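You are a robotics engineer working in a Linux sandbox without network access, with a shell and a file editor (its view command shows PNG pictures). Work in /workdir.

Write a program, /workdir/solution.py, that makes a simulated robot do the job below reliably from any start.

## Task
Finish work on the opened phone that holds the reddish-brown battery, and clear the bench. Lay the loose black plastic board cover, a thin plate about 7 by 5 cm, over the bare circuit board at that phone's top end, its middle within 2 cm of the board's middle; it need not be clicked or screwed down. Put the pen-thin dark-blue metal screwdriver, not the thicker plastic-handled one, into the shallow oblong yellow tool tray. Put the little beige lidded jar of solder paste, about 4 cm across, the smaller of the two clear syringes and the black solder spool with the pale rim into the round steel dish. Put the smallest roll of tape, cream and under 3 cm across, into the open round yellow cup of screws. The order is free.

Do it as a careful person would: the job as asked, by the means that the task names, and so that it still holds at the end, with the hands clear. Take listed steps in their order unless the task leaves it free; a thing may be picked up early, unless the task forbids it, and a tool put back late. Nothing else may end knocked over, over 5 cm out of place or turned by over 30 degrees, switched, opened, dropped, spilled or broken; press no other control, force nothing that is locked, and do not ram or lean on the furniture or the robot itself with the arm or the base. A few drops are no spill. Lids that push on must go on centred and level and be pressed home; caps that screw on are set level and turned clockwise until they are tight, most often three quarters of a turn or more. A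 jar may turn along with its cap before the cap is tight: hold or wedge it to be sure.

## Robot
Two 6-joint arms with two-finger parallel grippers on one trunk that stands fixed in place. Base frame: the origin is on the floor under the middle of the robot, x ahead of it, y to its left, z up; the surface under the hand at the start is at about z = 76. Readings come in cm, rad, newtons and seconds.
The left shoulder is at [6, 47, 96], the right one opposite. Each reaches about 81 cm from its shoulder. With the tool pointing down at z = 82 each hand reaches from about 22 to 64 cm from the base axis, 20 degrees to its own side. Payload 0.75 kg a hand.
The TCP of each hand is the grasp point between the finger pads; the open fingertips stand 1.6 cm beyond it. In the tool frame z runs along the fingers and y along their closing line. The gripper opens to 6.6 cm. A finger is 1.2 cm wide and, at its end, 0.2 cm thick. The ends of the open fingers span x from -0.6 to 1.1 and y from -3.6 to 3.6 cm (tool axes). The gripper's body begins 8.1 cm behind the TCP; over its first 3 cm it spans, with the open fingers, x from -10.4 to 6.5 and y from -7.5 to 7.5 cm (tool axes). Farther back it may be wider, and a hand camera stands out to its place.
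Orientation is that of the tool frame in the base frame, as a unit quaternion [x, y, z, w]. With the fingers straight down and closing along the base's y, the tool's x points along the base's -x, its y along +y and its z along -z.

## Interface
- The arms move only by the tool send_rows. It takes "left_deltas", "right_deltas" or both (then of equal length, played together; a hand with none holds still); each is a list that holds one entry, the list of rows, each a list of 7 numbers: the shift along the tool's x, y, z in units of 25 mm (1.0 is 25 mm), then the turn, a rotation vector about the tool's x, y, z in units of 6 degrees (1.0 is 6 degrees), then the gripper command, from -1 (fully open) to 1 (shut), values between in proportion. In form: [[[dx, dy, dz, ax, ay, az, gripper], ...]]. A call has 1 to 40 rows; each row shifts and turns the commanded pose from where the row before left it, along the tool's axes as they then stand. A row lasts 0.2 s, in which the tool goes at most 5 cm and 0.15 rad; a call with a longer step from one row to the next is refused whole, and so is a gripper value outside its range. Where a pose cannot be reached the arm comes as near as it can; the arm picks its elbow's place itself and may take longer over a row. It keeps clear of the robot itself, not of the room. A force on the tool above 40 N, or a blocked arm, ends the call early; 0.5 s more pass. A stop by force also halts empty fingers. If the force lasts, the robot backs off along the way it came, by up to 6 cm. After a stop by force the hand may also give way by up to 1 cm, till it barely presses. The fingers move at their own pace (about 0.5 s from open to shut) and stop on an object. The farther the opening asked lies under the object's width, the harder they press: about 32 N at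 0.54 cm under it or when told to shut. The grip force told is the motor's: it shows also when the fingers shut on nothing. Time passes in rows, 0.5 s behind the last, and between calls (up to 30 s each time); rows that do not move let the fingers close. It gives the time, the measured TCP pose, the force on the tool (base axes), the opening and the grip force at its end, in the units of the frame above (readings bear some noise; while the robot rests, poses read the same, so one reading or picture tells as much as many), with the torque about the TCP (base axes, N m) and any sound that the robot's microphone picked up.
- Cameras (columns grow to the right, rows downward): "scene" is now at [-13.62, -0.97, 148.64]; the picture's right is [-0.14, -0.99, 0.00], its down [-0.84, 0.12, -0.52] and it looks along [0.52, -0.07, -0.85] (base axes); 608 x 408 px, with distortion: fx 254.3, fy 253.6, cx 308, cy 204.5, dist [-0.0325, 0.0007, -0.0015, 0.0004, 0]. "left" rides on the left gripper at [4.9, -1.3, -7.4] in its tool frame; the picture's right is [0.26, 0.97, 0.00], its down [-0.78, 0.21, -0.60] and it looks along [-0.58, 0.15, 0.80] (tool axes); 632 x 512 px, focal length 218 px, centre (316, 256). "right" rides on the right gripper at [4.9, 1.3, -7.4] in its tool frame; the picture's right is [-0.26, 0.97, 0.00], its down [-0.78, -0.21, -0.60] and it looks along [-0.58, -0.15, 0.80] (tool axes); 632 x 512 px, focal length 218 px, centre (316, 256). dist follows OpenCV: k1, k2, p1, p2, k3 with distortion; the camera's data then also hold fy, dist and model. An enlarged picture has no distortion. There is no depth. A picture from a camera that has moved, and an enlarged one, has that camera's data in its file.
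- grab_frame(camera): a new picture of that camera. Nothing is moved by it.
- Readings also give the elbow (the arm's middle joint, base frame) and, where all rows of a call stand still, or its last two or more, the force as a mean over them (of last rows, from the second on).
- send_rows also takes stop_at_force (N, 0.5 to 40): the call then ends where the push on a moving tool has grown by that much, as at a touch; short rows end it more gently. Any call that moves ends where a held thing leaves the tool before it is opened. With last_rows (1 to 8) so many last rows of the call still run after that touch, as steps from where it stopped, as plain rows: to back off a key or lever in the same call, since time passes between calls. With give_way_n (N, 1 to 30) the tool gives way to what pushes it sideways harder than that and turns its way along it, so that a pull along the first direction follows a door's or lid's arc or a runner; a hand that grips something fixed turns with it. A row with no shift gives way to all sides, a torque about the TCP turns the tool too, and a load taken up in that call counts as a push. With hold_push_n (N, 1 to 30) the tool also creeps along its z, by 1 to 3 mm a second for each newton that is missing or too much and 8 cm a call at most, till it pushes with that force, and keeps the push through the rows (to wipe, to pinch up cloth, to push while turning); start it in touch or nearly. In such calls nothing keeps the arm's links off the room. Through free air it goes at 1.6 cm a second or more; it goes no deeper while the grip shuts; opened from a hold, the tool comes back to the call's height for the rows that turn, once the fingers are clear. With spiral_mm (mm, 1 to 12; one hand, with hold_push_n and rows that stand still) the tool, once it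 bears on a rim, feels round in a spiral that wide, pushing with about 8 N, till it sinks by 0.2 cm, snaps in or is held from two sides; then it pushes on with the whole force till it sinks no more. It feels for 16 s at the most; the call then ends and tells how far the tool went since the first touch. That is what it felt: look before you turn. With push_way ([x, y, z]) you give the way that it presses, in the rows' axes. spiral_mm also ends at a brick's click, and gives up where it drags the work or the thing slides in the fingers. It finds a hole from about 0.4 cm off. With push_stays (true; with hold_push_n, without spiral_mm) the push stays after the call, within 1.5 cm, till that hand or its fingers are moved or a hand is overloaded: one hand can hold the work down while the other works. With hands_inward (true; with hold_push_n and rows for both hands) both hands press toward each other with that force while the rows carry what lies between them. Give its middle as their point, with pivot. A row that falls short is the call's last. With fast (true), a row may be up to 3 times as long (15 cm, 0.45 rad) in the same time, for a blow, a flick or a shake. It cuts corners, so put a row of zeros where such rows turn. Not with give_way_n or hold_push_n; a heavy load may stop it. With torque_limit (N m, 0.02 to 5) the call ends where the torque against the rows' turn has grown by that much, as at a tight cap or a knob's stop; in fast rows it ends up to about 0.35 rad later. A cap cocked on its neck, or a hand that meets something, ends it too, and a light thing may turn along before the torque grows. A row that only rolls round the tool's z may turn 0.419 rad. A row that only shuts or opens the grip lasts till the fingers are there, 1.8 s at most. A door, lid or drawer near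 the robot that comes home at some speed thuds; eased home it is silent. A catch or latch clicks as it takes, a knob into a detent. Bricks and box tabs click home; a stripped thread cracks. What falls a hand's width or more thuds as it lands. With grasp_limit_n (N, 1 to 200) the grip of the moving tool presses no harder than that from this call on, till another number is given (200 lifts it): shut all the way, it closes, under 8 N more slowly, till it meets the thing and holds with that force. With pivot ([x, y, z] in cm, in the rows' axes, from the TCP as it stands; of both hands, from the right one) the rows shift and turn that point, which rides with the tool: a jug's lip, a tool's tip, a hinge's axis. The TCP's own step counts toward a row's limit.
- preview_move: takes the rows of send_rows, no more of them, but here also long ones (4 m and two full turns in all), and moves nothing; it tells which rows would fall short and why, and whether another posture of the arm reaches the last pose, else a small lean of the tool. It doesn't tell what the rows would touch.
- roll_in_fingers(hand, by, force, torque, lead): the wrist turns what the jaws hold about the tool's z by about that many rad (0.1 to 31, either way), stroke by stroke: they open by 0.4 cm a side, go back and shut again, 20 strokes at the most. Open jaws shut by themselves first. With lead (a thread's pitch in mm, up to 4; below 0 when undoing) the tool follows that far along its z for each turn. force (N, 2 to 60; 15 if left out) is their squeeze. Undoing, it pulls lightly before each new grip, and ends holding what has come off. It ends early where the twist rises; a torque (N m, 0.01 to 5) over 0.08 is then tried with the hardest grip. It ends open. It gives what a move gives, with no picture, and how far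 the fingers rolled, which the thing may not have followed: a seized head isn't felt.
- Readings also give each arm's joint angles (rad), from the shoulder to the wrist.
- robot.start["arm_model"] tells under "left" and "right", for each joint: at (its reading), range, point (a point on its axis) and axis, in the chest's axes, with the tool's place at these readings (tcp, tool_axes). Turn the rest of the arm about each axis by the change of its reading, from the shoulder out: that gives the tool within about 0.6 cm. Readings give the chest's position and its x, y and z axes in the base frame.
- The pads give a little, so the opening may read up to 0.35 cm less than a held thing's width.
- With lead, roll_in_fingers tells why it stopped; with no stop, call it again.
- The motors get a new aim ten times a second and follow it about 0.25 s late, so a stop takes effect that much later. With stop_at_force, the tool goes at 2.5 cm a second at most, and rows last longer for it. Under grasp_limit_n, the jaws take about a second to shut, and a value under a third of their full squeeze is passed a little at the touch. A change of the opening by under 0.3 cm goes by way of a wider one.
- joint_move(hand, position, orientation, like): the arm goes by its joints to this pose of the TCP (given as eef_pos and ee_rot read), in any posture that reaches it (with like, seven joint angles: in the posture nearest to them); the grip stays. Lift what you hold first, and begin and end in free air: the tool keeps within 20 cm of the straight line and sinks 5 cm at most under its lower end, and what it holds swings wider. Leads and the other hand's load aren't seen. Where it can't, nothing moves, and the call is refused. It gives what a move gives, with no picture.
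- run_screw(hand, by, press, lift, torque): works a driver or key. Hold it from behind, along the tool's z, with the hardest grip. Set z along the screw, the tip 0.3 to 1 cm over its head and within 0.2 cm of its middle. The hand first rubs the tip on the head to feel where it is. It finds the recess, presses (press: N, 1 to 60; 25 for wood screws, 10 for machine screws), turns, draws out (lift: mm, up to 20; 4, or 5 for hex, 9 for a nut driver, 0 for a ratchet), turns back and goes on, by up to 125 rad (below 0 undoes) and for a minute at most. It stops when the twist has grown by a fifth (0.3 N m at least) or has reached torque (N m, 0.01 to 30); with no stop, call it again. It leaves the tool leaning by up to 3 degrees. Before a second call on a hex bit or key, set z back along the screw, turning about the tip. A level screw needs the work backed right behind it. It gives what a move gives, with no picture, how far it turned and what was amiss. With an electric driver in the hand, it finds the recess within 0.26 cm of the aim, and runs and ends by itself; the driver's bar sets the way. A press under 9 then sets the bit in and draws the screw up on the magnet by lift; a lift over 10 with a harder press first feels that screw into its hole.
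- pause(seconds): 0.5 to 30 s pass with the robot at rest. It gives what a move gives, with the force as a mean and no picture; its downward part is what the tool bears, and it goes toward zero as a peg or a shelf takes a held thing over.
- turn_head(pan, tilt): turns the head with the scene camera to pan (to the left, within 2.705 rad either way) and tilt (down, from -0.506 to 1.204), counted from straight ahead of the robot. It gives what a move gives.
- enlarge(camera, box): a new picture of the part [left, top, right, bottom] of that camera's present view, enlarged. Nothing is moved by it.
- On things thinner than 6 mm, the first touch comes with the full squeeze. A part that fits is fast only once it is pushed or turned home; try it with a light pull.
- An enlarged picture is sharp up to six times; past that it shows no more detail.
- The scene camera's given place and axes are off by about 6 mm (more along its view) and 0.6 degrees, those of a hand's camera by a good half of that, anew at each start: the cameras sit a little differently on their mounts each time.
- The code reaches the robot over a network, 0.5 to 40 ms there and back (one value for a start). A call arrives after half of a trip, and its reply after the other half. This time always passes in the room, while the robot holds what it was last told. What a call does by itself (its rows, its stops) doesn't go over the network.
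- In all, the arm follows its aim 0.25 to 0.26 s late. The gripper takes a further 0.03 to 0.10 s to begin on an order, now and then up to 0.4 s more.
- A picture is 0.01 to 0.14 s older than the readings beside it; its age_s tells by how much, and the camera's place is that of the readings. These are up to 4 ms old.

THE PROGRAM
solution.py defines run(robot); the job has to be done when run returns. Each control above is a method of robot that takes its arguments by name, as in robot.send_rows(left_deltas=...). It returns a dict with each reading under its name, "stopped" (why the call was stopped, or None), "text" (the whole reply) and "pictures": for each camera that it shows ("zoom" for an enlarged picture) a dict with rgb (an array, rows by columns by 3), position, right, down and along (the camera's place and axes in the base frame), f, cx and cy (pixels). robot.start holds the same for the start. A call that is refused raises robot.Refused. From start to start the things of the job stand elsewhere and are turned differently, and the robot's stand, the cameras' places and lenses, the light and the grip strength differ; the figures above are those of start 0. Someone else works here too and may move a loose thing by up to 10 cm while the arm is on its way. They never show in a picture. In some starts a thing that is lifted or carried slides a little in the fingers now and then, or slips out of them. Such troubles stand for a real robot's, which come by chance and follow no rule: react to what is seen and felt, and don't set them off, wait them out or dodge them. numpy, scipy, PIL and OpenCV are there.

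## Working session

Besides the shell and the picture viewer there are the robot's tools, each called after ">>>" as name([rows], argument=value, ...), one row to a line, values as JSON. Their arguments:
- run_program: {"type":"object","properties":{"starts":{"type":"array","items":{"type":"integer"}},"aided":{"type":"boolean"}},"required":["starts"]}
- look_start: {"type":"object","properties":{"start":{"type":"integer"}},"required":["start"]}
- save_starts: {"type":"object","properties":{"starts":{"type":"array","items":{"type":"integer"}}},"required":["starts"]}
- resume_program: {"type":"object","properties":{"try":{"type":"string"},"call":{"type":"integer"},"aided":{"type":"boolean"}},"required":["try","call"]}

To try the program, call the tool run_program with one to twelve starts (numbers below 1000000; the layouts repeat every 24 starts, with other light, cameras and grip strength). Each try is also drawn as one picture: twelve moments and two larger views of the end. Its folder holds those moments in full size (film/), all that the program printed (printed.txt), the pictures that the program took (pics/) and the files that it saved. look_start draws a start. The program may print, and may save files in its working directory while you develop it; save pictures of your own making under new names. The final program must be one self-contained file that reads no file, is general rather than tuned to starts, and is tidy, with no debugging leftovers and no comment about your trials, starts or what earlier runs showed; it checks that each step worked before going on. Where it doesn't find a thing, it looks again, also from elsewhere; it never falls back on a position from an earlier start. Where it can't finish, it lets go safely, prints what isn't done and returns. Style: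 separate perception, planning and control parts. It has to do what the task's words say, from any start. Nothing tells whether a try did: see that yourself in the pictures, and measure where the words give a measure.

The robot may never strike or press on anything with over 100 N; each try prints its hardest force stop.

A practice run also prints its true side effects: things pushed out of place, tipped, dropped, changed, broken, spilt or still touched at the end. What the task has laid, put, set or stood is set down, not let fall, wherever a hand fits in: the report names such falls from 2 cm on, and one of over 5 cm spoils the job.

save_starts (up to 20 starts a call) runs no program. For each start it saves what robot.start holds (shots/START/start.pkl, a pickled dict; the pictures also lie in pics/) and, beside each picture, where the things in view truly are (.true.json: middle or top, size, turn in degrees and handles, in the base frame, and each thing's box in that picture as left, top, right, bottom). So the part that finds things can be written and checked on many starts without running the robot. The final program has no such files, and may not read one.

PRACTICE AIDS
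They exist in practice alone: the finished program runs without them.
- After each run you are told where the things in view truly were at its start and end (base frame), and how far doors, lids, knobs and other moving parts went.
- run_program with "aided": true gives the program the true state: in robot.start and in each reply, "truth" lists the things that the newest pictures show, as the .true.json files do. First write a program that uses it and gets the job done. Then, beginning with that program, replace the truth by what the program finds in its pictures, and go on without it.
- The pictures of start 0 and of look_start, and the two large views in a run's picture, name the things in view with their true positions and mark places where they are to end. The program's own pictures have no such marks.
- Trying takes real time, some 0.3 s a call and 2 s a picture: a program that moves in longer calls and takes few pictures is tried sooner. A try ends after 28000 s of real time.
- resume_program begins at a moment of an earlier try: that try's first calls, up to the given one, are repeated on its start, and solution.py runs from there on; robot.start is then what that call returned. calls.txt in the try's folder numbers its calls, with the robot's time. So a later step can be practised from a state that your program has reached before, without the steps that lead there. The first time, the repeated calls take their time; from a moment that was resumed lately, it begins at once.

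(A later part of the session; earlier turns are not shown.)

```bash
cd /workdir; wc -l src/*.py; cat build.py; cat harness.py
```

```text
  122 src/a_head.py
  298 src/b_views.py
   77 src/c_edges.py
  140 src/d_kinds.py
  220 src/e_find.py
   91 src/f_hand.py
  154 src/g_model.py
  305 src/h_plan.py
  206 src/i_control.py
  246 src/j_job.py
 1859 total
import glob,sys
src=''.join(open(f).read() for f in sorted(glob.glob('/workdir/src/[a-y]_*.py')))
open('/workdir/core.py','w').write(src)
"""dev harness: logging round core.py"""
import sys, time, pickle, os, traceback, importlib.util
import numpy as np, cv2
np.set_printoptions(precision=2,suppress=True,linewidth=200)
def load():
    spec=importlib.util.spec_from_file_location('core','/workdir/core.py'); C=importlib.util.module_from_spec(spec); sys.modules['core']=C; spec.loader.exec_module(C); return C
def describe(T):
    z=T[:3,2]; return '%s tilt %.1f->%d xh %.1f'%(T[:3,3].round(2),np.degrees(np.arccos(np.clip(-z[2],-1,1))),np.degrees(np.arctan2(z[1],z[0])),np.degrees(np.arctan2(T[1,0],T[0,0])))
def th(t): return 'None' if t is None else '%s %s yaw %.1f pitch %.1f sc %.2f'%(t.kind.name,t.position.round(2),np.degrees(t.yaw),np.degrees(t.pitch),t.score)
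def pack(v): return (cv2.imencode('.jpg',v.rgb,[1,97,cv2.IMWRITE_JPEG_SAMPLING_FACTOR,cv2.IMWRITE_JPEG_SAMPLING_FACTOR_444])[1],v.lens,v.pose,cv2.imencode('.png',v.free)[1])
NAMES={'board cover','opened phone','solder paste jar','steel dish','precision screwdriver','tool tray','solder spool','small tape roll','screw cup','small syringe'}
TRUE={n:n for n in NAMES}; TRUE['screwdriver']='precision screwdriver'
MID={'board cover':[0,0,.1],'screwdriver':[0,0,0],'small syringe':[0.8,0,0],'small tape roll':[0,0,.55],'solder spool':[0,0,1.15],'solder paste jar':[0,0,1.45]}
class Spy:
    def __init__(s,robot,log): s._r=robot; s._log=log; s.n=0; s.t=0; s.truth={}; s.start=robot.start; s.Refused=robot.Refused
    def __getattr__(s,name):
        f=getattr(s._r,name)
        def call(**k):
            s.n+=1
            try: r=f(**k)
            except s._r.Refused as e: s._log('REFUSED',name,e); raise
            s.t=r.get('t',s.t)
            for t in r.get('truth') or []:
                if 'centre' in t: s.truth[t['name']]=(s.n,t)
            if r.get('stopped'): s._log('STOPPED',name,r['stopped'])
            for line in r.get('text','').splitlines():
                if 'sound' in line.lower() or 'hear' in line.lower(): s._log('SOUND',line[:200])
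            return r
        return call
def instrument(C,robot):
    out=open('log.txt','w',buffering=1); store=open('store.pkl','wb')
    def log(*a): print('[%d %.0f]'%(spy.n,spy.t),*a,file=out)
    def keep(**k): pickle.dump(dict(k,n=spy.n),store); store.flush()
    spy=Spy(robot,log); state={'survey':0}
    def wrap(cls,name,after=None,before=None):
        f=getattr(cls,name)
        def g(*a,**k):
            if before: before(*a,**k)
            t=time.process_time()
            try: r=f(*a,**k)
            except C.Trouble as e: log('TROUBLE in',name,':',e); raise
            if after: after(r,time.process_time()-t,*a,**k)
            return r
        setattr(cls,name,g)
    def follow(r,t,arm,way,*a,**k):
        g=np.asarray(way)[-1]; p=arm.pose
        log('  move',arm.name,describe(g),'off',(p[:3,3]-g[:3,3]).round(2),np.degrees(C.turn_vector(p[:3,:3]@g[:3,:3].T)).round(1),'F',arm.reading('ft_force'),'gap',arm.gap)
    wrap(C.Arm,'follow',follow)
    wrap(C.Arm,'set_gap',lambda r,t,arm,*a,**k:log('  grip',arm.name,a,'->',arm.gap,arm.reading('gripper_force'),describe(arm.pose),'F',arm.reading('ft_force')))
    def looked(r,t,cam,survey,load=None):
        arm=cam.arm; fixed=bool(cam.fixes) and cam.fixes[-1] is not state.get(arm.name); state[arm.name]=cam.fixes[-1]
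        res=C.pose_gap(cam.fixes[-1][1],arm.model.forward(cam.fixes[-1][0])[0]); jump=C.pose_gap(state['before'],arm.pose)
        log('  look',arm.name,'' if fixed else 'PREDICTED',getattr(C.register,'info',None),'jump %.2f %.1f res %.2f %.1f'%(jump[0],np.degrees(jump[1]),res[0],np.degrees(res[1])),'at',describe(arm.pose),'%.1fs'%t)
        T={k:v[1] for k,v in spy.truth.items() if v[0]==spy.n}; tf=state.get('transfer'); hold=None if tf is None else tf.hold
        if hold is not None and TRUE[tf.kind.name] in T:
            x=T[TRUE[tf.kind.name]]; log('  inhand true',C.carry(C.inverse(arm.pose),x['centre']).round(2),'expected',C.carry(hold,MID[tf.kind.name]).round(2),x.get('yaw'),x.get('tilt'))
        keep(what='look',hand=arm.name,view=pack(r.whole),free=cv2.imencode('.png',r.view.free)[1],ok=fixed,gap=arm.gap,mount=cam.mount,tool=arm.pose,survey=state['survey'],truth=T,hold=hold,kind=tf and tf.kind.name)
    wrap(C.HandCamera,'look',looked,lambda cam,*a,**k:state.update(before=cam.arm.pose))
    wrap(C.Transfer,'run',None,lambda tf:state.update(transfer=tf))
    wrap(C.Job,'attempt',None,lambda j,k:log('ATTEMPT',k.name,j.tries[k]))
    wrap(C.Job,'report',lambda r,t,j:(log('TRIES',[v for v in j.tries.values()],[(k.name,str(v)) for k,v in j.troubles.items()]),print([v for v in j.tries.values()])))
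    def tr(t):
        c=[(v[0],v[1]['centre'],v[1].get('yaw'),v[1].get('tilt')) for k,v in spy.truth.items() if t is not None and k.split()[-1]==t.kind.name.split()[-1] and k in NAMES]
        return c or ''
    def seen(tag):
        def after(r,t,gl,a,*b,**k):
            log('  '+tag,th(r),'| from',th(a) if hasattr(a,'kind') else a.name,tr(r),'%.1fs'%t)
            if r is not None: keep(what='seen',tag=tag,kind=r.kind.name,position=r.position,yaw=r.yaw,pitch=r.pitch,score=r.score)
            elif hasattr(a,'kind'): keep(what='seen',tag='missed',kind=a.kind.name,position=a.position,yaw=a.yaw,pitch=a.pitch,score=0)
        return after
    for n in ('confirm','find','find_near','held'):
        if hasattr(C.Glance,n): wrap(C.Glance,n,seen(n))
    def surveyed(r,t,sv,left,right,*a):
        state['survey']+=1; keep(what='survey',views=[pack(left),pack(right)],index=state['survey']); log('SURVEY',state['survey'],'gain',sv.gain,'%.1fs'%t)
    wrap(C.Survey,'__init__',surveyed)
    f0=C.Survey.find
    def find(sv,kind):
        new=kind not in sv.things; r=f0(sv,kind)
        if new: log('  found'+('' if sv is not sv.first else '1'),th(r) if r else kind.name+' NONE',[round(float(x.score),2) for x in getattr(sv.finder,'info',[])])
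        return r
    C.Survey.find=find
    wrap(C.Head,'first_look',lambda r,t,h:(keep(what='room',points=r[0].astype(np.float16)),log('head error',h.error.round(4),len(r[0]),'%.1fs'%t)))
    def planned(r,t,pl,*a):
        log('PLAN',r.thing.kind.name,r.arm.name,'costs %.2f %.2f'%(r.pick.cost,r.put.cost),'pick',describe(r.pick.tool),'put',describe(r.put.tool),r.put.thing[:3,3]-r.target.position,'%.1fs'%t)
    wrap(C.Planner,'plan',planned)
    pickle.dump({k:v for k,v in robot.start.items()},open('start.pkl','wb'))
    C.dev_log=log
    return spy
def run(robot,entry=None):
    C=load(); spy=instrument(C,robot); t=time.time()
    try: (entry or (lambda C,r:C.run(r)))(C,spy)
    except Exception: C.dev_log(traceback.format_exc()); print(traceback.format_exc()[-600:])
    C.dev_log('END real %.0f cpu %.0f'%(time.time()-t,time.process_time()))
```

```bash
cd /workdir; cat src/i_control.py
```

```text
# ======================================================================================
# Control: the arms and the cameras
# ======================================================================================

# How far a command must lead each joint to make it turn against its friction.
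FRICTION = np.array([2.5, 19.0, 6.0, 2.5, 3.5, 3.0]) / 1000
# Turns of the joints that are too small to be worth making.
NEGLIGIBLE = np.array([0.8, 0.8, 0.8, 1.6, 1.6, 3.2]) / 1000


def paced(way, pace):
    """Poses along a way, one for each row, at up to `pace` cm (or 0.04 rad for each) a row."""
    gaps = [pose_gap(here, there) for here, there in zip(way[:-1], way[1:])]
    marks = np.cumsum([0] + [max(distance, angle / 0.04, 1e-6) for distance, angle in gaps])
    poses, done = [], 0.0
    while done < marks[-1]:
        done += min(pace, 0.5 + done, 0.15 + 0.5 * (marks[-1] - done))
        index = min(np.searchsorted(marks, done), len(way) - 1)
        part = min((done - marks[index - 1]) / (marks[index] - marks[index - 1]), 1)
        poses.append(between(way[index - 1], way[index], part))
    return np.array(poses)


def call(robot, control, **arguments):
    """The reply of one of the robot's controls."""
    try:
        return getattr(robot, control)(**arguments)
    except robot.Refused as refusal:
        raise Trouble(f"{control} was refused: {refusal}") from refusal


class Arm:
    """Moves one arm to true poses, in spite of the give and the friction in its joints.

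    `nominal` is the arm as its readings have it, `model` the arm as its camera has found it.
    """

    def __init__(self, robot, name):
        start = robot.start
        self.robot, self.name, self.reply = robot, name, start
        chest = pose_of(start["chest position"], np.transpose(start["chest axes"]))
        self.nominal = self.model = ArmModel(start["arm_model"][name], chest)
        self.bias = np.zeros(6)
        self.grip, self.force = -1.0, 200
        self.command = None

    def reading(self, name):
        return self.reply[f"{self.name}_{name}"]

    @property
    def read_pose(self):
        rotation = Rotation.from_quat(self.reading("ee_rot")).as_matrix()
        return pose_of(self.reading("eef_pos"), rotation)

    @property
    def joints(self):
        return self.nominal.inverse(self.read_pose)[0]

    @property
    def pose(self):
        return self.model.forward(self.joints)[0]

    @property
    def gap(self):
        return self.reading("finger_gap")

    def command_for(self, joints, ways=0):
        """The command that brings the joints to these angles when they come turning these ways."""
        reach = np.linalg.norm((self.nominal.forward(joints)[2] - self.nominal.shoulder)[:2])
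        sag = self.bias + [0, -0.00054 * reach, -0.006, 0, 0, 0]
        return self.nominal.forward(joints + sag + ways * FRICTION)[0]

    def take_up_command(self):
        """Gives the arm a known command, which leaves it where it stands."""
        goal = self.command_for(self.joints)
        self.reply = call(self.robot, "joint_move", hand=self.name, position=goal[:3, 3].tolist(),
                          orientation=Rotation.from_matrix(goal[:3, :3]).as_quat().tolist(),
                          like=list(self.reading("joint angles")))
        self.command = goal

    def send(self, commands):
        """Runs a row for each commanded pose, and more rows where they lie far apart."""
        if self.command is None:
            self.take_up_command()
        poses = lines_through(self.command, *commands, stride=3.5)[1:]
        for part in np.array_split(poses, (len(poses) - 1) // 40 + 1):
            steps = np.linalg.inv([self.command, *part[:-1]]) @ part
            rows = np.column_stack([steps[:, :3, 3] / 2.5,
                                    np.degrees(turn_vector(steps[:, :3, :3])) / 6,
                                    np.full(len(steps), self.grip)])
            self.reply = call(self.robot, "send_rows", grasp_limit_n=self.force,
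                              **{f"{self.name}_deltas": [rows.tolist()]})
            self.command = None if self.reply["stopped"] else part[-1]
            if self.reply["stopped"]:
                raise Trouble(f"the {self.name} arm stopped: {self.reply['stopped']}")

    def follow(self, way, pace, touching=False):
        """Goes through true poses at up to `pace` cm a row, starting and ending softly."""
        aims, spare = self.model.inverse(paced(way, pace))
        if spare.min() < 0.05 or self.model.play(aims).min() < 0:
            raise Trouble(f"the {self.name} hand's way is out of reach")
        held, ways, commands = self.joints, np.zeros(6), []
        for aim in aims:
            turning = np.abs(aim - held) > NEGLIGIBLE
            ways = np.where(turning, np.sign(aim - held), ways)
            if not commands:   # the friction is taken up before the hand sets off
                commands.append(self.command_for(held, ways))
            held = np.where(turning, aim, held)
            commands.append(self.command_for(held, ways))
        self.send(commands)
        if not touching:
            self.bias += 0.25 * np.abs(ways) * np.clip(held - self.joints, -0.01, 0.01)

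    def move(self, *goals, pace=1.0, touching=False):
        self.follow(lines_through(self.pose, *goals, stride=0.5), pace, touching)

    def is_at(self, goal, within):
        distance, angle = pose_gap(self.pose, goal)
        return distance < within and angle < 0.1 * within

    def settle(self, goal, within=0.16):
        """Goes on till the readings show the hand at the goal; for free air only."""
        for _ in range(3):
            if not self.is_at(goal, within):
                self.move(goal)
        if not self.is_at(goal, 4 * within):
            raise Trouble(f"the {self.name} hand does not get to its goal")

    def set_gap(self, gap, force=200, pressing=False):
        """Works the fingers; unless the hand is to go on pressing, its joints are eased."""
        self.grip, self.force = float(np.clip(1 - 2 * gap / WIDEST_GAP, -1, 1)), force
        self.send([self.command if pressing else self.command_for(self.joints)] * 3)


class HandCamera:
    """Looks through a hand's camera, and so learns where the arm truly is."""

    def __init__(self, robot, arm):
        self.robot, self.arm = robot, arm
        view = View.of(robot.start["pictures"][arm.name])
        self.given_mount = inverse(arm.read_pose) @ view.pose
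        self.mount = calibrate_hand_camera(view, arm.read_pose, arm.gap)
        self.fixes = []   # joint readings, each with the tool's true pose

    def take(self):
        name = self.arm.name
        return View.of(call(self.robot, "grab_frame", camera=name)["pictures"][name])

    def look(self, survey, load=None):
        """A glance at the bench; `load` is the skin of a held thing, in the tool frame."""
        arm, view = self.arm, self.take()
        joints = arm.nominal.inverse(view.pose @ inverse(self.given_mount))[0]
        whole = without_fingers(view.at(self.mount), arm.gap)
        masked = whole if load is None else whole.without(load)
        expected = masked.at(arm.model.forward(joints)[0] @ self.mount)
        known = len(self.fixes) >= 2
        view = register(expected, survey, True) if known else None
        view = view or register(expected, survey, False)
        if view is not None and (not known or pose_gap(view.pose, expected.pose)[0] < 2.0):
            self.fixes = self.fixes[-11:] + [(joints, view.pose @ inverse(self.mount))]
            arm.model = arm.nominal.fitted(*map(np.array, zip(*self.fixes)))
        elif not known:
            raise Trouble(f"the {arm.name} hand's view does not match the bench")
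        pose = arm.model.forward(joints)[0] @ self.mount
        return Glance(masked.at(pose), whole.at(pose), survey)


class Head:
    """Takes enlarged pictures from several pans, whose parallax gives depth."""

    def __init__(self, robot):
        self.robot, self.error = robot, None

    def view(self, pan, tilt, area=None):
        """A sharp view of the points of an area, or of all that the camera shows."""
        call(self.robot, "turn_head", pan=pan, tilt=tilt)
        whole = View.of(call(self.robot, "grab_frame", camera="scene")["pictures"]["scene"])
        low, high = bounds = np.array([(0, 0), whole.free.shape[::-1]])
        if area is not None:
            pixels = np.clip(whole.project(area), *bounds)
            low, high = pixels.min(0), pixels.max(0)
        size, tiles = (high - low) / 2, []
        for cell in np.ndindex(2, 2):
            box = np.clip([low + size * cell - 3, low + size * cell + size + 3], *bounds)
            box = np.rint(box).astype(int).ravel().tolist()
            tiles.append(call(self.robot, "enlarge", camera="scene", box=box)["pictures"]["zoom"])
        return View.mosaic([View.of(tile) for tile in tiles])

    def bench_pair(self, pans=(0.55, -0.55), tilt=0.93):
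        area = [[x, y, BENCH_Z] for x in (22, 65) for y in (-30, 30)]
        return [self.view(pan, tilt, area) for pan in pans]

    def first_look(self):
        """The points of the room and a survey of the bench; the camera is calibrated by both."""
        views = [self.view(pan, 0.62) for pan in (0.75, 0.0, -0.75)]
        pairs = [self.bench_pair(), views[:2], views[1:]]
        self.error = calibrate_head(pairs)
        bench, *room = [[view.nudged(self.error) for view in pair] for pair in pairs]
        points = np.concatenate([room_points(*pair) for pair in room])
        return without_strays(points, 1.0, 40), Survey(*bench)

    def survey(self, first, *aim):
        """A later survey than the first one."""
        return Survey(*[view.nudged(self.error) for view in self.bench_pair(*aim)], first)
```

```bash
cd /workdir; cat src/j_job.py
```

```text
# ======================================================================================
# Control: bringing one thing to its place
# ======================================================================================

FREE_PACE, CARRY_PACE, SLOW_PACE = 3.0, 1.5, 0.6


class Transfer:
    """One try at carrying out a plan.

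    `missed` lists the sightings by the head that a hand's camera has failed to confirm.
    """

    def __init__(self, plan, planner, camera, missed):
        self.plan, self.planner, self.camera, self.missed = plan, planner, camera, missed
        self.arm, self.kind = plan.arm, plan.thing.kind
        self.grip = GRIPS[self.kind]
        self.hold = None      # the thing's pose in the tool frame, once it is held
        self.left = None      # the thing, where it was let go or lost

    def run(self):
        self.approach()
        try:
            way = self.pick_up()
            try:
                self.arm.follow(way, CARRY_PACE)
                self.set_down(way[-1])
            except Trouble:
                self.put_back(way)
                raise
        finally:
            self.withdraw()

    def look(self):
        load = None if self.hold is None else carry(self.hold, skin(self.kind))
        return self.camera.look(self.planner.survey, load)

    def checked(self, glance, thing):
        """The thing as the glance shows it; the head's word counts if it has said so twice."""
        seen = glance.confirm(thing)
        if seen is None and not any(thing.is_near(other, 0.5) for other in self.missed):
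            self.missed.append(thing)
            raise Trouble(f"the {thing.kind.name} is no longer where it was")
        return seen or thing

    def holds(self):
        return self.grip.fits(self.arm.gap)

    def approach(self):
        hover = shifted(self.plan.pick.tool, HOVER * UP)
        way, clear = self.planner.free_way(self.arm.model, self.arm.pose, hover)
        if not clear:
            raise Trouble(f"the {self.arm.name} hand has no clear way to the {self.kind.name}")
        self.arm.set_gap(self.grip.opening)
        self.arm.follow(way, FREE_PACE)

    def pick_up(self):
        """Grips the thing; gives the way along which to carry it."""
        arm, thing, flat = self.arm, self.plan.thing, self.kind is COVER
        seen = self.checked(self.look(), thing)
        correction = seen.pose @ inverse(thing.pose)
        goal = correction @ self.plan.pick.tool
        near = shifted(goal, 1.5 * UP)
        arm.move(shifted(goal, 3.5 * UP), near)
        self.checked(self.look(), seen)
        arm.settle(near)
        arm.move(shifted(goal, -0.15 * flat * UP), pace=SLOW_PACE, touching=True)
        if not flat and arm.pose[2, 3] > goal[2, 3] + 0.2:
            arm.move(goal, touching=True)
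        arm.set_gap(0, self.grip.force, pressing=flat)
        hold = inverse(arm.pose) @ correction @ self.plan.pick.thing
        hold[1, 3] = 0
        way = self.planner.carry_way(self.plan, arm.pose, hold) if self.holds() else None
        if way is None:
            arm.set_gap(self.grip.opening)
            raise Trouble(f"the fingers got no good hold of the {self.kind.name}")
        self.hold = hold
        return way

    def set_down(self, hover):
        arm = self.arm
        self.checked(self.look(), self.plan.target)
        if not self.holds():
            raise Trouble(f"the {self.kind.name} slipped out of the fingers")
        goal = self.plan.put.thing @ inverse(self.hold)
        arm.settle(shifted(goal, (hover[2, 3] - goal[2, 3]) * UP))
        arm.move(shifted(goal, 0.1 * UP), pace=SLOW_PACE, touching=True)
        self.let_go()

    def let_go(self):
        self.left = Thing.at(self.kind, self.arm.pose @ self.hold)
        self.hold = None
        self.arm.set_gap(self.grip.release)

    def put_back(self, way):
        """Brings a thing that is still held back to where it lay, and lets go."""
        for _ in range(2):
            with suppress(Trouble):
                if self.hold is not None:
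                    self.arm.set_gap(0, self.grip.force)
                if self.hold is not None and self.holds():
                    back = way[nearest_of(way, self.arm.pose)::-1]
                    self.arm.follow([self.arm.pose, *back], SLOW_PACE, touching=True)
                break
        if self.hold is not None:
            self.let_go()

    def withdraw(self):
        with suppress(Trouble):
            self.arm.move(shifted(self.arm.pose, HOVER * UP))
            self.look()


# ======================================================================================
# The job
# ======================================================================================

# The syringe may lean on the spool, and the screwdriver may lie against the tape.
TARGETS = {COVER: PHONE, SCREWDRIVER: TRAY, TAPE: CUP, SYRINGE: DISH, SPOOL: DISH, JAR: DISH}
MOST_TRIES = 6
# From where the head and the hands look for a thing that the usual survey doesn't show.
OTHER_AIMS = (((0.0, -0.85), 0.85), ((0.85, 0.0), 1.0))
LOOKOUTS = ((31, 9), (42, 9))


def is_placed(thing, target):
    if target.kind is PHONE:
        return np.linalg.norm((thing.position - carry(target.pose, BOARD_MIDDLE))[:2]) < 1.5
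    return target.outside(carry(thing.pose, skin(thing.kind))).max() < 0.6


class Job:
    """Works through the things, and judges by a new survey after each try what is left to do."""

    def __init__(self, robot):
        self.head = Head(robot)
        self.arms = [Arm(robot, name) for name in HANDS]
        self.cameras = {arm: HandCamera(robot, arm) for arm in self.arms}
        self.room = self.survey = self.planner = None
        self.tries = dict.fromkeys(TARGETS, 0)
        self.troubles = {}
        self.shunned = {kind: [] for kind in TARGETS}   # tool poses whose grasp has failed
        self.missed = []
        self.let_go = {}   # things that were let go in their targets, each with its target then

    def begin(self):
        for arm in self.arms:
            joints = joint_way(arm.model, [arm.pose, park_pose(arm)])
            arm.follow(arm.model.forward(joints)[0], FREE_PACE)
        self.room, self.survey = self.head.first_look()

    def park(self):
        for arm in self.arms * 3:
            if not arm.is_at(park_pose(arm), 5.0):
                with suppress(Trouble):
                    way, _ = self.planner.free_way(arm.model, arm.pose, park_pose(arm))
                    arm.follow(way, FREE_PACE)

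    def whereabouts(self, kind):
        """The thing as the survey shows it, or else where it went out of sight in its target."""
        seen, target = self.survey.find(kind), self.survey.find(TARGETS[kind])
        if seen is not None or kind not in self.let_go:
            return seen
        thing, target_then = self.let_go[kind]
        shift = (target or target_then).position - target_then.position
        return replace(thing, position=thing.position + shift)

    def is_done(self, kind):
        thing, target = self.whereabouts(kind), self.survey.find(TARGETS[kind])
        if target is None and kind in self.let_go:
            target = self.let_go[kind][1]
        return thing is not None and target is not None and is_placed(thing, target)

    def sightings(self, kind):
        """What the survey, then other views of the head, then the hands' cameras show of a thing."""
        yield self.survey.find(kind)
        for aim in OTHER_AIMS:
            yield self.head.survey(self.survey.first, *aim).find(kind)
        for arm, (x, y) in product(self.arms, LOOKOUTS):
            lookout = pose_of((x, y * np.sign(arm.model.shoulder[1]), BENCH_Z + 16), DOWN)
            way, clear = self.planner.free_way(arm.model, arm.pose, lookout)
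            if clear:
                arm.follow(way, FREE_PACE)
                seen = self.cameras[arm].look(self.survey).find(kind)
                self.park()
                yield seen

    def search(self, kind):
        seen = next(filter(None, self.sightings(kind)), None)
        if seen is None:
            raise Lost(f"the {kind.name} is nowhere to be seen")
        self.survey.things[kind] = seen
        return seen

    def attempt(self, kind):
        self.planner = Planner(self.survey, self.room)
        thing, target = self.search(kind), self.search(TARGETS[kind])
        if is_placed(thing, target):
            self.let_go[kind] = thing, target
            return
        self.let_go.pop(kind, None)
        self.planner = Planner(self.survey, self.room)
        others = [self.whereabouts(other) for other in TARGETS if other is not kind]
        contents = [other for other in others if other and target.outside(other.position) < 0]
        plan = self.planner.plan(self.arms, thing, target, contents, self.shunned[kind])
        transfer = Transfer(plan, self.planner, self.cameras[plan.arm], self.missed)
        try:
            transfer.run()
        finally:
            if transfer.left is None:
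                self.shunned[kind].append(plan.pick.tool)
            elif is_placed(transfer.left, target):
                self.let_go[kind] = transfer.left, target

    def next_kind(self):
        return next((kind for kind in TARGETS
                     if self.tries[kind] < MOST_TRIES and not self.is_done(kind)), None)

    def work(self):
        self.begin()
        while kind := self.next_kind():
            self.tries[kind] += 1
            try:
                self.attempt(kind)
            except Trouble as trouble:
                self.troubles[kind] = trouble
                self.tries[kind] += 2 * isinstance(trouble, Lost)
            self.park()
            self.survey = self.head.survey(self.survey.first)

    def report(self):
        undone = [kind for kind in TARGETS if self.survey is None or not self.is_done(kind)]
        for kind in undone:
            why = self.troubles.get(kind, "it was not seen in its place")
            print(f"Not done: the {kind.name} to the {TARGETS[kind].name} ({why}).")
        if not undone:
            print("All six things are in their places.")


def run(robot):
    job = Job(robot)
    try:
        job.work()
    except Trouble as trouble:
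        print(f"The work had to end: {trouble}.")
    job.report()
```

```bash
cd /workdir; cat src/g_model.py src/h_plan.py
```

```text
# ======================================================================================
# Planning: the arms and the space round them
# ======================================================================================

FINGER_TIP = 1.55       # how far the finger tips stand beyond the TCP
PAD_MIDDLE = 0.35       # the tool x of the middle of the pads
WIDEST_GAP = 6.6
# Balls (x, y, z, radius) in the tool frame that cover the hand behind its fingers.
HAND_BALLS = np.array(
    [[0, y, -9.7, 2.0] for y in (-6, -3, 0, 3, 6)] + [[4.9, y, -8.0, 2.0] for y in (-1.3, 1.3)]
    + [[-4, 0, -11, 3.0], [-8, 1.2, -11, 2.9], [-8, -1.2, -11, 2.9], [3, 0, -11.5, 3.0],
       [0, 0, -15, 3.8], [0, 0, -20, 3.8]])
# The robot's own base plate: its front edge and its top.
PLATE_FRONT, PLATE_TOP = 18.5, 83.5


def finger_points(gap):
    """Points on the skin of both fingers, in the tool frame."""
    back = np.array([0, 0.4, 0.8, 1.3, 1.8, 2.4, 3.0, 3.7, 4.4, 5.2])
    sides, faces = (-0.15 - 0.4 * back, 0.95 + 0.25 * back), (0 * back, 0.2 + 0.33 * back)
    lines = [(x, y) for x in sides for y in faces] + [(np.mean(sides, 0), faces[1])]
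    one = np.concatenate([np.column_stack([x, gap / 2 + y, FINGER_TIP - back]) for x, y in lines])
    return np.concatenate([one, one * [1, -1, 1]])


def angle_about(axis, start, end):
    """The turn about the axis that brings `start` over `end`."""
    start, end = (np.cross(axis, vector) for vector in (start, end))
    return np.arctan2(np.cross(start, end) @ axis, np.sum(start * end, -1))


def rotated(rotations, vectors):
    return np.einsum("...ij,...j->...i", rotations, vectors)


class ArmModel:
    """Kinematics of an arm with a shoulder, an elbow and a ball wrist, for stacks of poses."""

    def __init__(self, model, chest):
        limits = np.array(model["range"])
        self.real = limits[:, 1] > limits[:, 0]
        self.limits, self.at = limits[self.real], np.array(model["at"])[self.real]
        self.axes = unit(np.array(model["axis"])[self.real] @ chest[:3, :3].T)
        _, self.shoulder, elbow, _, wrist, _ = carry(chest, np.array(model["point"])[self.real])
        self.upper, self.fore = elbow - self.shoulder, wrist - elbow
        self.tool = Rotation.from_matrix(chest[:3, :3] @ np.transpose(model["tool_axes"])).as_matrix()
        self.hand = self.tool.T @ (carry(chest, model["tcp"]) - wrist)
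        self.lengths = np.linalg.norm([self.upper, self.fore], axis=1)

    def corrected(self, error):
        """The model with its joints' zeros off by error[:6] and its shoulder by error[6:]."""
        model = copy(self)
        model.at, model.shoulder = self.at - error[:6], self.shoulder + error[6:]
        return model

    def fitted(self, joints, poses):
        """The model, corrected so that it gives the tool's true poses at these joint readings."""
        trust = 1 / np.minimum(0.03 * np.arange(len(poses), 0, -1), 0.15)[:, None]
        spread = np.repeat([0.04, 0.5], [6, 3])

        def misfit(error):
            fits = self.corrected(error * spread).forward(joints)[0]
            twists = turn_vector(fits[:, :3, :3] @ poses[:, :3, :3].transpose(0, 2, 1))
            gaps = np.hstack([fits[:, :3, 3] - poses[:, :3, 3], 15 * twists])
            return np.concatenate([(trust * gaps).ravel(), error])

        return self.corrected(spread * least_squares(misfit, np.zeros(9)).x)

    def forward(self, joints):
        """Tool poses, elbows and wrists."""
        rotation, places = np.eye(3), [self.shoulder]
        for axis, angles, link in zip(self.axes, (joints - self.at).T,
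                                      (None, self.upper, self.fore, None, None, None)):
            rotation = rotation @ turns(axis, angles)
            if link is not None:
                places.append(places[-1] + rotation @ link)
        rotation = rotation @ self.tool
        return pose_of(places[2] + rotation @ self.hand, rotation), places[1], places[2]

    def inverse(self, poses):
        """Joint angles, with the elbow and the wrist bent as at the start, and the reach to spare."""
        axes, rotations = self.axes, poses[..., :3, :3]
        wrists = poses[..., :3, 3] - rotations @ self.hand - self.shoulder
        spans = np.linalg.norm(wrists, axis=-1)
        cosines = (spans ** 2 - np.sum(self.lengths ** 2)) / (2 * np.prod(self.lengths))
        bent = angle_about(axes[2], self.upper, self.fore)
        swing = angle_about(axes[0], self.upper + self.fore, wrists)
        elbow = np.sign(bent) * np.arccos(np.clip(cosines, -1, 1)) - bent
        lift = angle_about(axes[1], self.upper + turns(axes[2], elbow) @ self.fore,
                           rotated(turns(axes[0], -swing), wrists))
        rest = (turns(axes[2], -elbow) @ turns(axes[1], -lift) @ turns(axes[0], -swing)
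                @ rotations @ self.tool.T)
        bent, aims = angle_about(axes[4], axes[3], axes[5]), rest @ axes[5]
        bend = np.sign(bent) * np.arccos(np.clip(aims @ axes[3], -1, 1)) - bent
        twist = angle_about(axes[3], turns(axes[4], bend) @ axes[5], aims)
        roll = angle_about(axes[5], axes[4], turns(axes[4], -bend) @ turns(axes[3], -twist) @ rest @ axes[4])
        joints = wrapped(self.at + np.stack([swing, lift, elbow, twist, bend, roll], -1))
        return joints, self.lengths.sum() - spans

    def play(self, joints):
        """How far the joints are from their stops and from a straight wrist."""
        stops = np.minimum(joints - self.limits[:, 0], self.limits[:, 1] - joints)
        return np.minimum(np.delete(stops, 2, -1).min(-1), np.abs(joints[..., 4]) - 0.25)

    def balls(self, joints):
        """Centres and radii of balls that cover the arm, which has a corner behind its elbow."""
        _, elbows, wrists = self.forward(joints)
        upper, fore = elbows - self.shoulder, wrists - elbows
        corners = elbows + 5.9 * unit(np.cross(upper, np.cross(upper, fore))) - 1.2 * unit(upper)
        centres = [self.shoulder + part * (corners - self.shoulder) for part in (0.6, 0.73, 0.86, 1)]
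        centres += [elbows + part * fore for part in np.linspace(0, 0.88, 8)]
        return np.stack(centres, 1), np.array([2.5, 2.5, 2.5, 3.5, 4.3, 3.2, 2.5, 2.5, 2.5, 2.8, 3.3, 3.3])


class Space:
    """Distances to obstacles within a box: to points that hang, and to those that stand on its floor."""

    def __init__(self, low, high, step, standing, hanging=np.zeros((0, 3))):
        self.low, self.step = np.asarray(low, float), step
        shape = np.ceil((high - self.low) / step).astype(int) + 1

        def filled(points):
            cells = np.rint((points - self.low) / step).astype(int)
            cells[:, 2] = np.minimum(cells[:, 2], shape[2] - 1)
            volume = np.zeros(shape, bool)
            volume[tuple(cells[np.all((cells >= 0) & (cells < shape), 1)].T)] = True
            return volume

        taken = np.logical_or.accumulate(filled(standing)[..., ::-1], 2)[..., ::-1] | filled(hanging)
        self.distances = (ndimage.distance_transform_edt(~taken, step).astype(np.float32)
                          if taken.any() else np.full(shape, 99, np.float32))

    def distance(self, points):
        cells = np.moveaxis((points - self.low) / self.step, -1, 0)
        return ndimage.map_coordinates(self.distances, cells, order=1, mode="nearest")


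def room_space(room, clutter):
    """The space of the room's points, the bench with its clutter and the robot's base plate."""
    floor = Grid((38, 0), (38, 62), 0.8).all_points().reshape(-1, 3)
    floor[floor[:, 0] < PLATE_FRONT, 2] = PLATE_TOP
    room = room[(room[:, 0] > PLATE_FRONT + 2) & (room[:, 2] > BENCH_Z + 6)]
    high = room[room[:, 2] > BENCH_Z + 24][::3]
    hanging = np.concatenate([high + drop * UP for drop in range(-4, 5)])
    standing = np.concatenate([floor, clutter, room[room[:, 2] <= BENCH_Z + 24]])
    return Space((0, -62, BENCH_Z), (76, 62, BENCH_Z + 64), 1.0, standing, hanging)


def near_space(centre, level, points):
    """The fine space round a place, of all that stands above its level."""
    return Space((*(centre[:2] - 9), level), (*(centre[:2] + 9), level + 7), 0.15,
                 points[points[:, 2] > level + 0.3])


# ======================================================================================
# Planning: grasps, resting places and ways
# ======================================================================================

@dataclass(frozen=True)
class Grip:
    """How a kind of thing is held: across its y, at a spot that the tips reach past by `depth`."""
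    width: float
    spot: tuple
    depth: float
    force: float
    tilts: tuple = (0, 10, 20, 27, 33, 39)

    @property
    def opening(self):
        return min(self.width + 1.5, WIDEST_GAP)

    @property
    def release(self):
        return self.width + 0.55

    def fits(self, gap):
        return self.width - 0.5 < gap < self.width + 0.4


GRIPS = {
    COVER: Grip(5.0, (0, 0, 0.1), 0.2, 12, tilts=(0, 10)),
    SCREWDRIVER: Grip(0.9, (1.5, 0, 0), 0.33, 15, tilts=(0, 10, 20, 30)),
    SYRINGE: Grip(0.95, (0.2, 0, 0), 0.33, 12, tilts=(0, 10, 20, 30)),
    TAPE: Grip(2.66, (0, 0, 0.85), 0.4, 10),
    SPOOL: Grip(4.05, (0, 0, 2.1), 0.65, 15),
    JAR: Grip(3.4, (0, 0, 2.4), 0.6, 15),
}
BOARD_MIDDLE = np.array([5.1, 0.0, 0.7])   # in the phone's frame
OVER_RIM = 0.5     # how far over the board the cover is let go, so that the tips clear the rim
HOVER = 5.0        # how far over a thing the hand stops to look
CARRY_GAP = 1.3    # how far over all below a thing is carried


def strain(spare, least, ample):
    """The cost of having so little to spare: none from `ample` on, 1 at `least`, endless below."""
    return np.where(spare < least, np.inf, np.clip((ample - spare) / (ample - least), 0, 1) ** 2)


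def grasps(kind):
    """Tool poses in the thing's frame, each with its cost."""
    grip = GRIPS[kind]
    for tilt in sorted({sign * tilt for tilt in grip.tilts for sign in (1, -1)}):
        for flip in (0, np.pi) if kind.period else (0,):
            rotation = turn(flip * UP) @ turn([0, np.radians(tilt), 0]) @ DOWN
            pads = rotation @ [PAD_MIDDLE, 0, FINGER_TIP - grip.depth]
            yield pose_of(grip.spot - pads, rotation), (tilt / (1.5 * max(grip.tilts))) ** 2


def skin(kind):
    """Points on the thing's skin, in its frame."""
    points = kind.outline[:, 0]
    if kind is SCREWDRIVER:
        points = np.concatenate([points, pieces_of([(-5.4, 0, 0), (-2.5, 0, 0)])[:, 0]])
    if kind.radius:
        return np.concatenate([points[::2], points[1::2, [0, 2, 1]]])
    return np.concatenate([points, points * [1, 1, 0]])


def body(thing):
    """Points all through a thing."""
    shells = [skin(thing.kind) * [part, part, 1] for part in np.linspace(0.3, 1, 8)]
    return carry(thing.pose, np.concatenate(shells))


def walls(vessel):
    """Points close together on the rim and the wall of a vessel."""
    lines = vessel.kind.outline
    if vessel.kind in FLOORS:
        radius, _, height = vessel.kind.bounds[1]
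        lines = np.concatenate([circle(radius - 0.1 - 0.45 * (1 - part), part * height)
                                for part in np.linspace(0.25, 1, 4)] + [circle(radius, height)])
    return carry(vessel.pose, np.linspace(lines[:, 0], lines[:, 1], 5).reshape(-1, 3))


def park_pose(arm):
    """Where a hand waits: beside the trunk, out of the head's view of the bench."""
    side = np.sign(arm.model.shoulder[1])
    return pose_of((3, 26 * side, 104), turn(-1.7 * side * UP) @ DOWN)


def joint_way(model, poses):
    """Joint angles that lead evenly through the poses."""
    stops = model.inverse(np.array(poses))[0]
    return np.concatenate([np.linspace(here, there, int(np.abs(there - here).max() / 0.03) + 2)
                           for here, there in zip(stops[:-1], stops[1:])])


@dataclass(frozen=True)
class Places:
    """Poses that a thing has or may be given, their costs, and what is round them."""
    poses: np.ndarray
    costs: np.ndarray
    space: Space
    level: float   # the lowest z for the finger tips

    def spun(self, kind):
        """The places, with each pose turned in all ways that leave the thing as it is."""
        if kind.radius:
            angles = np.radians([-20, -10, 0, 10, 20])
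            spins, costs = turns([1, 0, 0], angles), 2.5 * angles ** 2
        else:
            angles = np.arange(0, 2 * np.pi, kind.period or np.radians(12))
            spins, costs = turns(UP, angles), 0 * angles
        poses = self.poses[:, None] @ pose_of(np.zeros(3), spins)
        return replace(self, poses=poses.reshape(-1, 4, 4),
                       costs=np.add.outer(self.costs, costs).ravel())

    def gripped(self, grasp, gap):
        """The costs, with that of the fingers' nearness to what is round them."""
        points = carry_all(self.poses @ grasp, finger_points(gap))
        return (self.costs + 2 * strain(self.space.distance(points).min(1), 0.12, 0.6)
                + 0.3 * strain(points[..., 2].min(1) - self.level, -0.1, 0.1))


@dataclass(frozen=True)
class Choice:
    """A pose of the tool, the thing's pose that goes with it, and what they cost."""
    tool: np.ndarray
    thing: np.ndarray
    cost: float


@dataclass(frozen=True)
class Plan:
    """Which arm brings a thing to its target, and how it picks it up and puts it down."""
    arm: object
    thing: Thing
    target: Thing
    pick: Choice
    put: Choice


class Planner:
    """Chooses hands, grasps, resting places and ways for the bench as a survey shows it."""

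    def __init__(self, survey, room):
        self.survey = survey
        self.vessels = survey.vessels()
        self.tray = survey.find(TRAY)
        self.space = room_space(room, self.obstacles())

    def obstacles(self, *taken_away):
        rims = [walls(vessel) for vessel in self.vessels + [self.tray] if vessel is not None]
        return np.concatenate([self.survey.points_without([*self.vessels, *taken_away])] + rims)

    def posture_cost(self, model, joints):
        """The cost of the arm's and the hand's nearness to the room, and of joints near a stop."""
        centres, radii = model.balls(joints)
        hand = carry_all(model.forward(joints)[0], HAND_BALLS[:, :3])
        return (2 * strain((self.space.distance(centres) - radii).min(1), 0.8, 4.0)
                + 2 * strain((self.space.distance(hand) - HAND_BALLS[:, 3]).min(1), 0.6, 3.0)
                + strain(model.play(joints), 0.1, 0.45))

    def reach_cost(self, model, tools):
        """The cost of having the tool at each of the poses, and the joint angles for it."""
        joints, spare = model.inverse(tools)
        cost = self.posture_cost(model, joints) + 2 * strain(spare, 0.7, 5.0)
        return cost + 0.01 * joints[:, 5] ** 2, joints

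    def best_of(self, model, poses, grasp, costs, count=6):
        """The cheapest few of a thing's poses for an arm, each with another roll of the wrist."""
        order = np.argsort(costs)[:1500]
        order = order[np.isfinite(costs[order])]
        if not len(order):
            return []
        poses, tools = poses[order], poses[order] @ grasp
        low, joints = self.reach_cost(model, tools)
        high, _ = self.reach_cost(model, shifted(tools, HOVER * UP))
        totals = costs[order] + 0.7 * low + 0.3 * high
        ranks = np.argsort(totals)
        _, firsts = np.unique(np.rint(joints[ranks, 5] / 0.5), return_index=True)
        return [Choice(tools[index], poses[index], totals[index])
                for index in ranks[np.sort(firsts)[:count]] if np.isfinite(totals[index])]

    def over_board(self, phone):
        """Places for the cover; it shuns the side on which something lies against the phone."""
        offsets = np.linspace(-0.5, 0.5, 11)
        middles = BOARD_MIDDLE + OVER_RIM * UP + np.outer(offsets, [0, 1, 0])
        poses = phone.pose @ pose_of(middles, turn(np.pi / 2 * UP))
        beside = self.obstacles(phone)
        beside = beside[beside[:, 2] > phone.level + BOARD_MIDDLE[2]] + OVER_RIM * UP
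        space = near_space(poses[0, :3, 3], phone.level, beside)
        clearances = space.distance(carry_all(poses, skin(COVER))).min(1)
        costs = 3 * strain(clearances, 0.0, 2.0) + 0.5 * offsets ** 2
        return Places(poses, costs, space, phone.level)

    def inside(self, kind, vessel, contents):
        """Places on the floor of a vessel, clear of its wall and of its contents."""
        points = [self.survey.points_without(self.vessels + [vessel]), walls(vessel)]
        points += [body(thing) for thing in contents]
        if vessel.kind is TRAY:
            floor = self.survey.points[vessel.outside(self.survey.points) < -1.0, 2]
            level = np.percentile(floor, 75) if len(floor) else vessel.level + 0.8
            step, spin = 0.15, 0.04
        else:
            rim = vessel.level + vessel.kind.bounds[1][2]
            around = Grid(vessel.position, (7, 7), 0.12).all_points(rim)
            points.append(around[np.abs(vessel.outside(around) - 0.8) < 0.8])
            level, step, spin = vessel.level + FLOORS[vessel.kind], 0.3, 0.2
        space = near_space(vessel.position, level - 0.2, np.concatenate(points))
        spots = Grid(vessel.position, [vessel.kind.reach] * 2, step).all_points(level + kind.radius)
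        spots = spots[vessel.outside(spots) < -0.8 * min(kind.reach, 4 if step < 0.2 else 2.5)]
        yaws = np.arange(0, kind.period or 0.1, spin)
        poses = pose_of(spots[:, None], turns(UP, yaws)).reshape(-1, 4, 4)
        costs = 2 * strain(space.distance(carry_all(poses, skin(kind))).min(1), 0.1, 0.55)
        return Places(poses[np.isfinite(costs)], costs[np.isfinite(costs)], space, level)

    @staticmethod
    def crowding(kind, places, dish, needed):
        """The cost of leaving hardly a round of that radius free on the dish's floor."""
        floor = Grid(dish.position, (3, 3), 0.3).all_points(places.level + 0.5).reshape(-1, 3)
        floor = floor[dish.outside(floor) < -1.5]
        free = places.space.distance(floor)
        left = [np.minimum(free, Thing.at(kind, pose).outside(floor)).max() for pose in places.poses]
        return 2 * strain(np.array(left), needed, needed + 0.5)

    def resting_places(self, kind, target, contents):
        """The places in which the thing may be let go at its target."""
        if target.kind is PHONE:
            return self.over_board(target).spun(kind)
        places = self.inside(kind, target, contents)
        costs = places.costs
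        if target.kind is DISH and len(contents) < 2:
            costs = costs + self.crowding(kind, places, target, 1.75 if contents else 2.5)
        best = np.argsort(costs)[:1200 if kind.period else 300]
        poses, costs = places.poses[best], costs[best]
        if target.kind is CUP:   # the fingers fit only part of the way in
            drops = np.array([0, 0.5, 1.0, 1.5])
            poses = np.concatenate([shifted(poses, drop * UP) for drop in drops])
            costs = np.concatenate([costs + 0.2 * drop ** 2 for drop in drops])
        return replace(places, poses=poses, costs=costs).spun(kind)

    def plan(self, arms, thing, target, contents, shunned):
        """The best plan for the thing; tool poses like the shunned ones cost more."""
        kind, grip, options = thing.kind, GRIPS[thing.kind], []
        space = near_space(thing.position, thing.level, self.obstacles(thing))
        level = thing.level - 1.0 if kind is COVER else thing.level
        starts = Places(thing.pose[None], np.zeros(1), space, level).spun(kind)
        ends = self.resting_places(kind, target, contents)
        for grasp, grasp_cost in grasps(kind):
            costs = grasp_cost + starts.gripped(grasp, grip.opening)
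            for tool in shunned:
                costs += [pose_gap(pose @ grasp, tool)[1] < 0.4 for pose in starts.poses]
            picks = [self.best_of(arm.model, starts.poses, grasp, costs) for arm in arms]
            costs = ends.gripped(grasp, grip.release) if any(picks) else None
            for arm, own_picks in zip(arms, picks):
                puts = self.best_of(arm.model, ends.poses, grasp, costs) if own_picks else []
                options += [Plan(arm, thing, target, *pair) for pair in product(own_picks, puts)]
        options.sort(key=lambda plan: plan.pick.cost + plan.put.cost
                     + 0.15 * pose_gap(plan.pick.tool, plan.put.tool)[1] ** 2)
        for plan in options[:40]:
            hold = inverse(plan.pick.tool) @ plan.pick.thing
            if self.carry_way(plan, plan.pick.tool, hold) is not None:
                return plan
        raise Trouble(f"no hand can bring the {kind.name} to the {target.kind.name}")

    def carry_way(self, plan, start, hold):
        """Tool poses that lift a held thing just over all on its way and bring it over its place.

        `hold` is the thing's pose in the tool frame. None if there is no such way.
        """
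        kind, obstacles = plan.thing.kind, self.obstacles(plan.thing)
        load = np.concatenate([carry(hold, skin(kind)), finger_points(GRIPS[kind].width)[::10]])
        way = line_of(start, plan.put.thing @ inverse(hold))
        swept = carry_all(way, load)
        lowest = swept[..., 2].min(1)
        passed = KDTree(swept[..., :2].reshape(-1, 2)).query(
            obstacles[:, :2], distance_upper_bound=1.6)[0] < 1.6
        top = np.sort(obstacles[passed, 2])[-8:-7].max(initial=BENCH_Z)
        height = max(top + CARRY_GAP, lowest[[0, -1]].max() + 2.0)
        for extra in (0, 1.5, 3, 6):
            raised = shifted(way, np.outer(height + extra - lowest, UP))
            poses = np.concatenate([line_of(start, raised[0]), raised[1:]])
            costs, joints = self.reach_cost(plan.arm.model, poses)
            if np.all(np.isfinite(costs[2:])) and np.abs(np.diff(joints, axis=0)).max() < 0.5:
                return poses
        return None

    def free_way(self, model, start, end):
        """The clearest way for an empty hand, as tool poses, and whether it is quite clear."""
        lower = min(start, end, key=lambda pose: pose[2, 3])
        detours = [[pose_of((PLATE_FRONT + 10, y, BENCH_Z + 16), lower[:3, :3])]
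                   for y in (-10, 0, 10)]
        ways = []
        for rise, detour in product((2, 5, 10, 15), [[], *detours]):
            first, last = (shifted(pose, rise * UP * (pose[2, 3] < BENCH_Z + 20))
                           for pose in (start, end))
            joints = joint_way(model, [start, first, *detour, last, end])
            poses = model.forward(joints)[0]
            fingers = self.space.distance(carry_all(poses, finger_points(WIDEST_GAP)[::5])).min(1)
            costs = self.posture_cost(model, joints) + strain(fingers, 1.0, 5.0)
            for stop in (start, end):
                costs[np.linalg.norm(poses[:, :3, 3] - stop[:3, 3], axis=1) < 2] = 0
            blocked = np.isinf(costs)
            cost = 10 * blocked.sum() + costs[~blocked].max() + 0.003 * len(poses)
            ways.append((cost, poses, not blocked.any()))
        return min(ways, key=lambda way: way[0])[1:]
```

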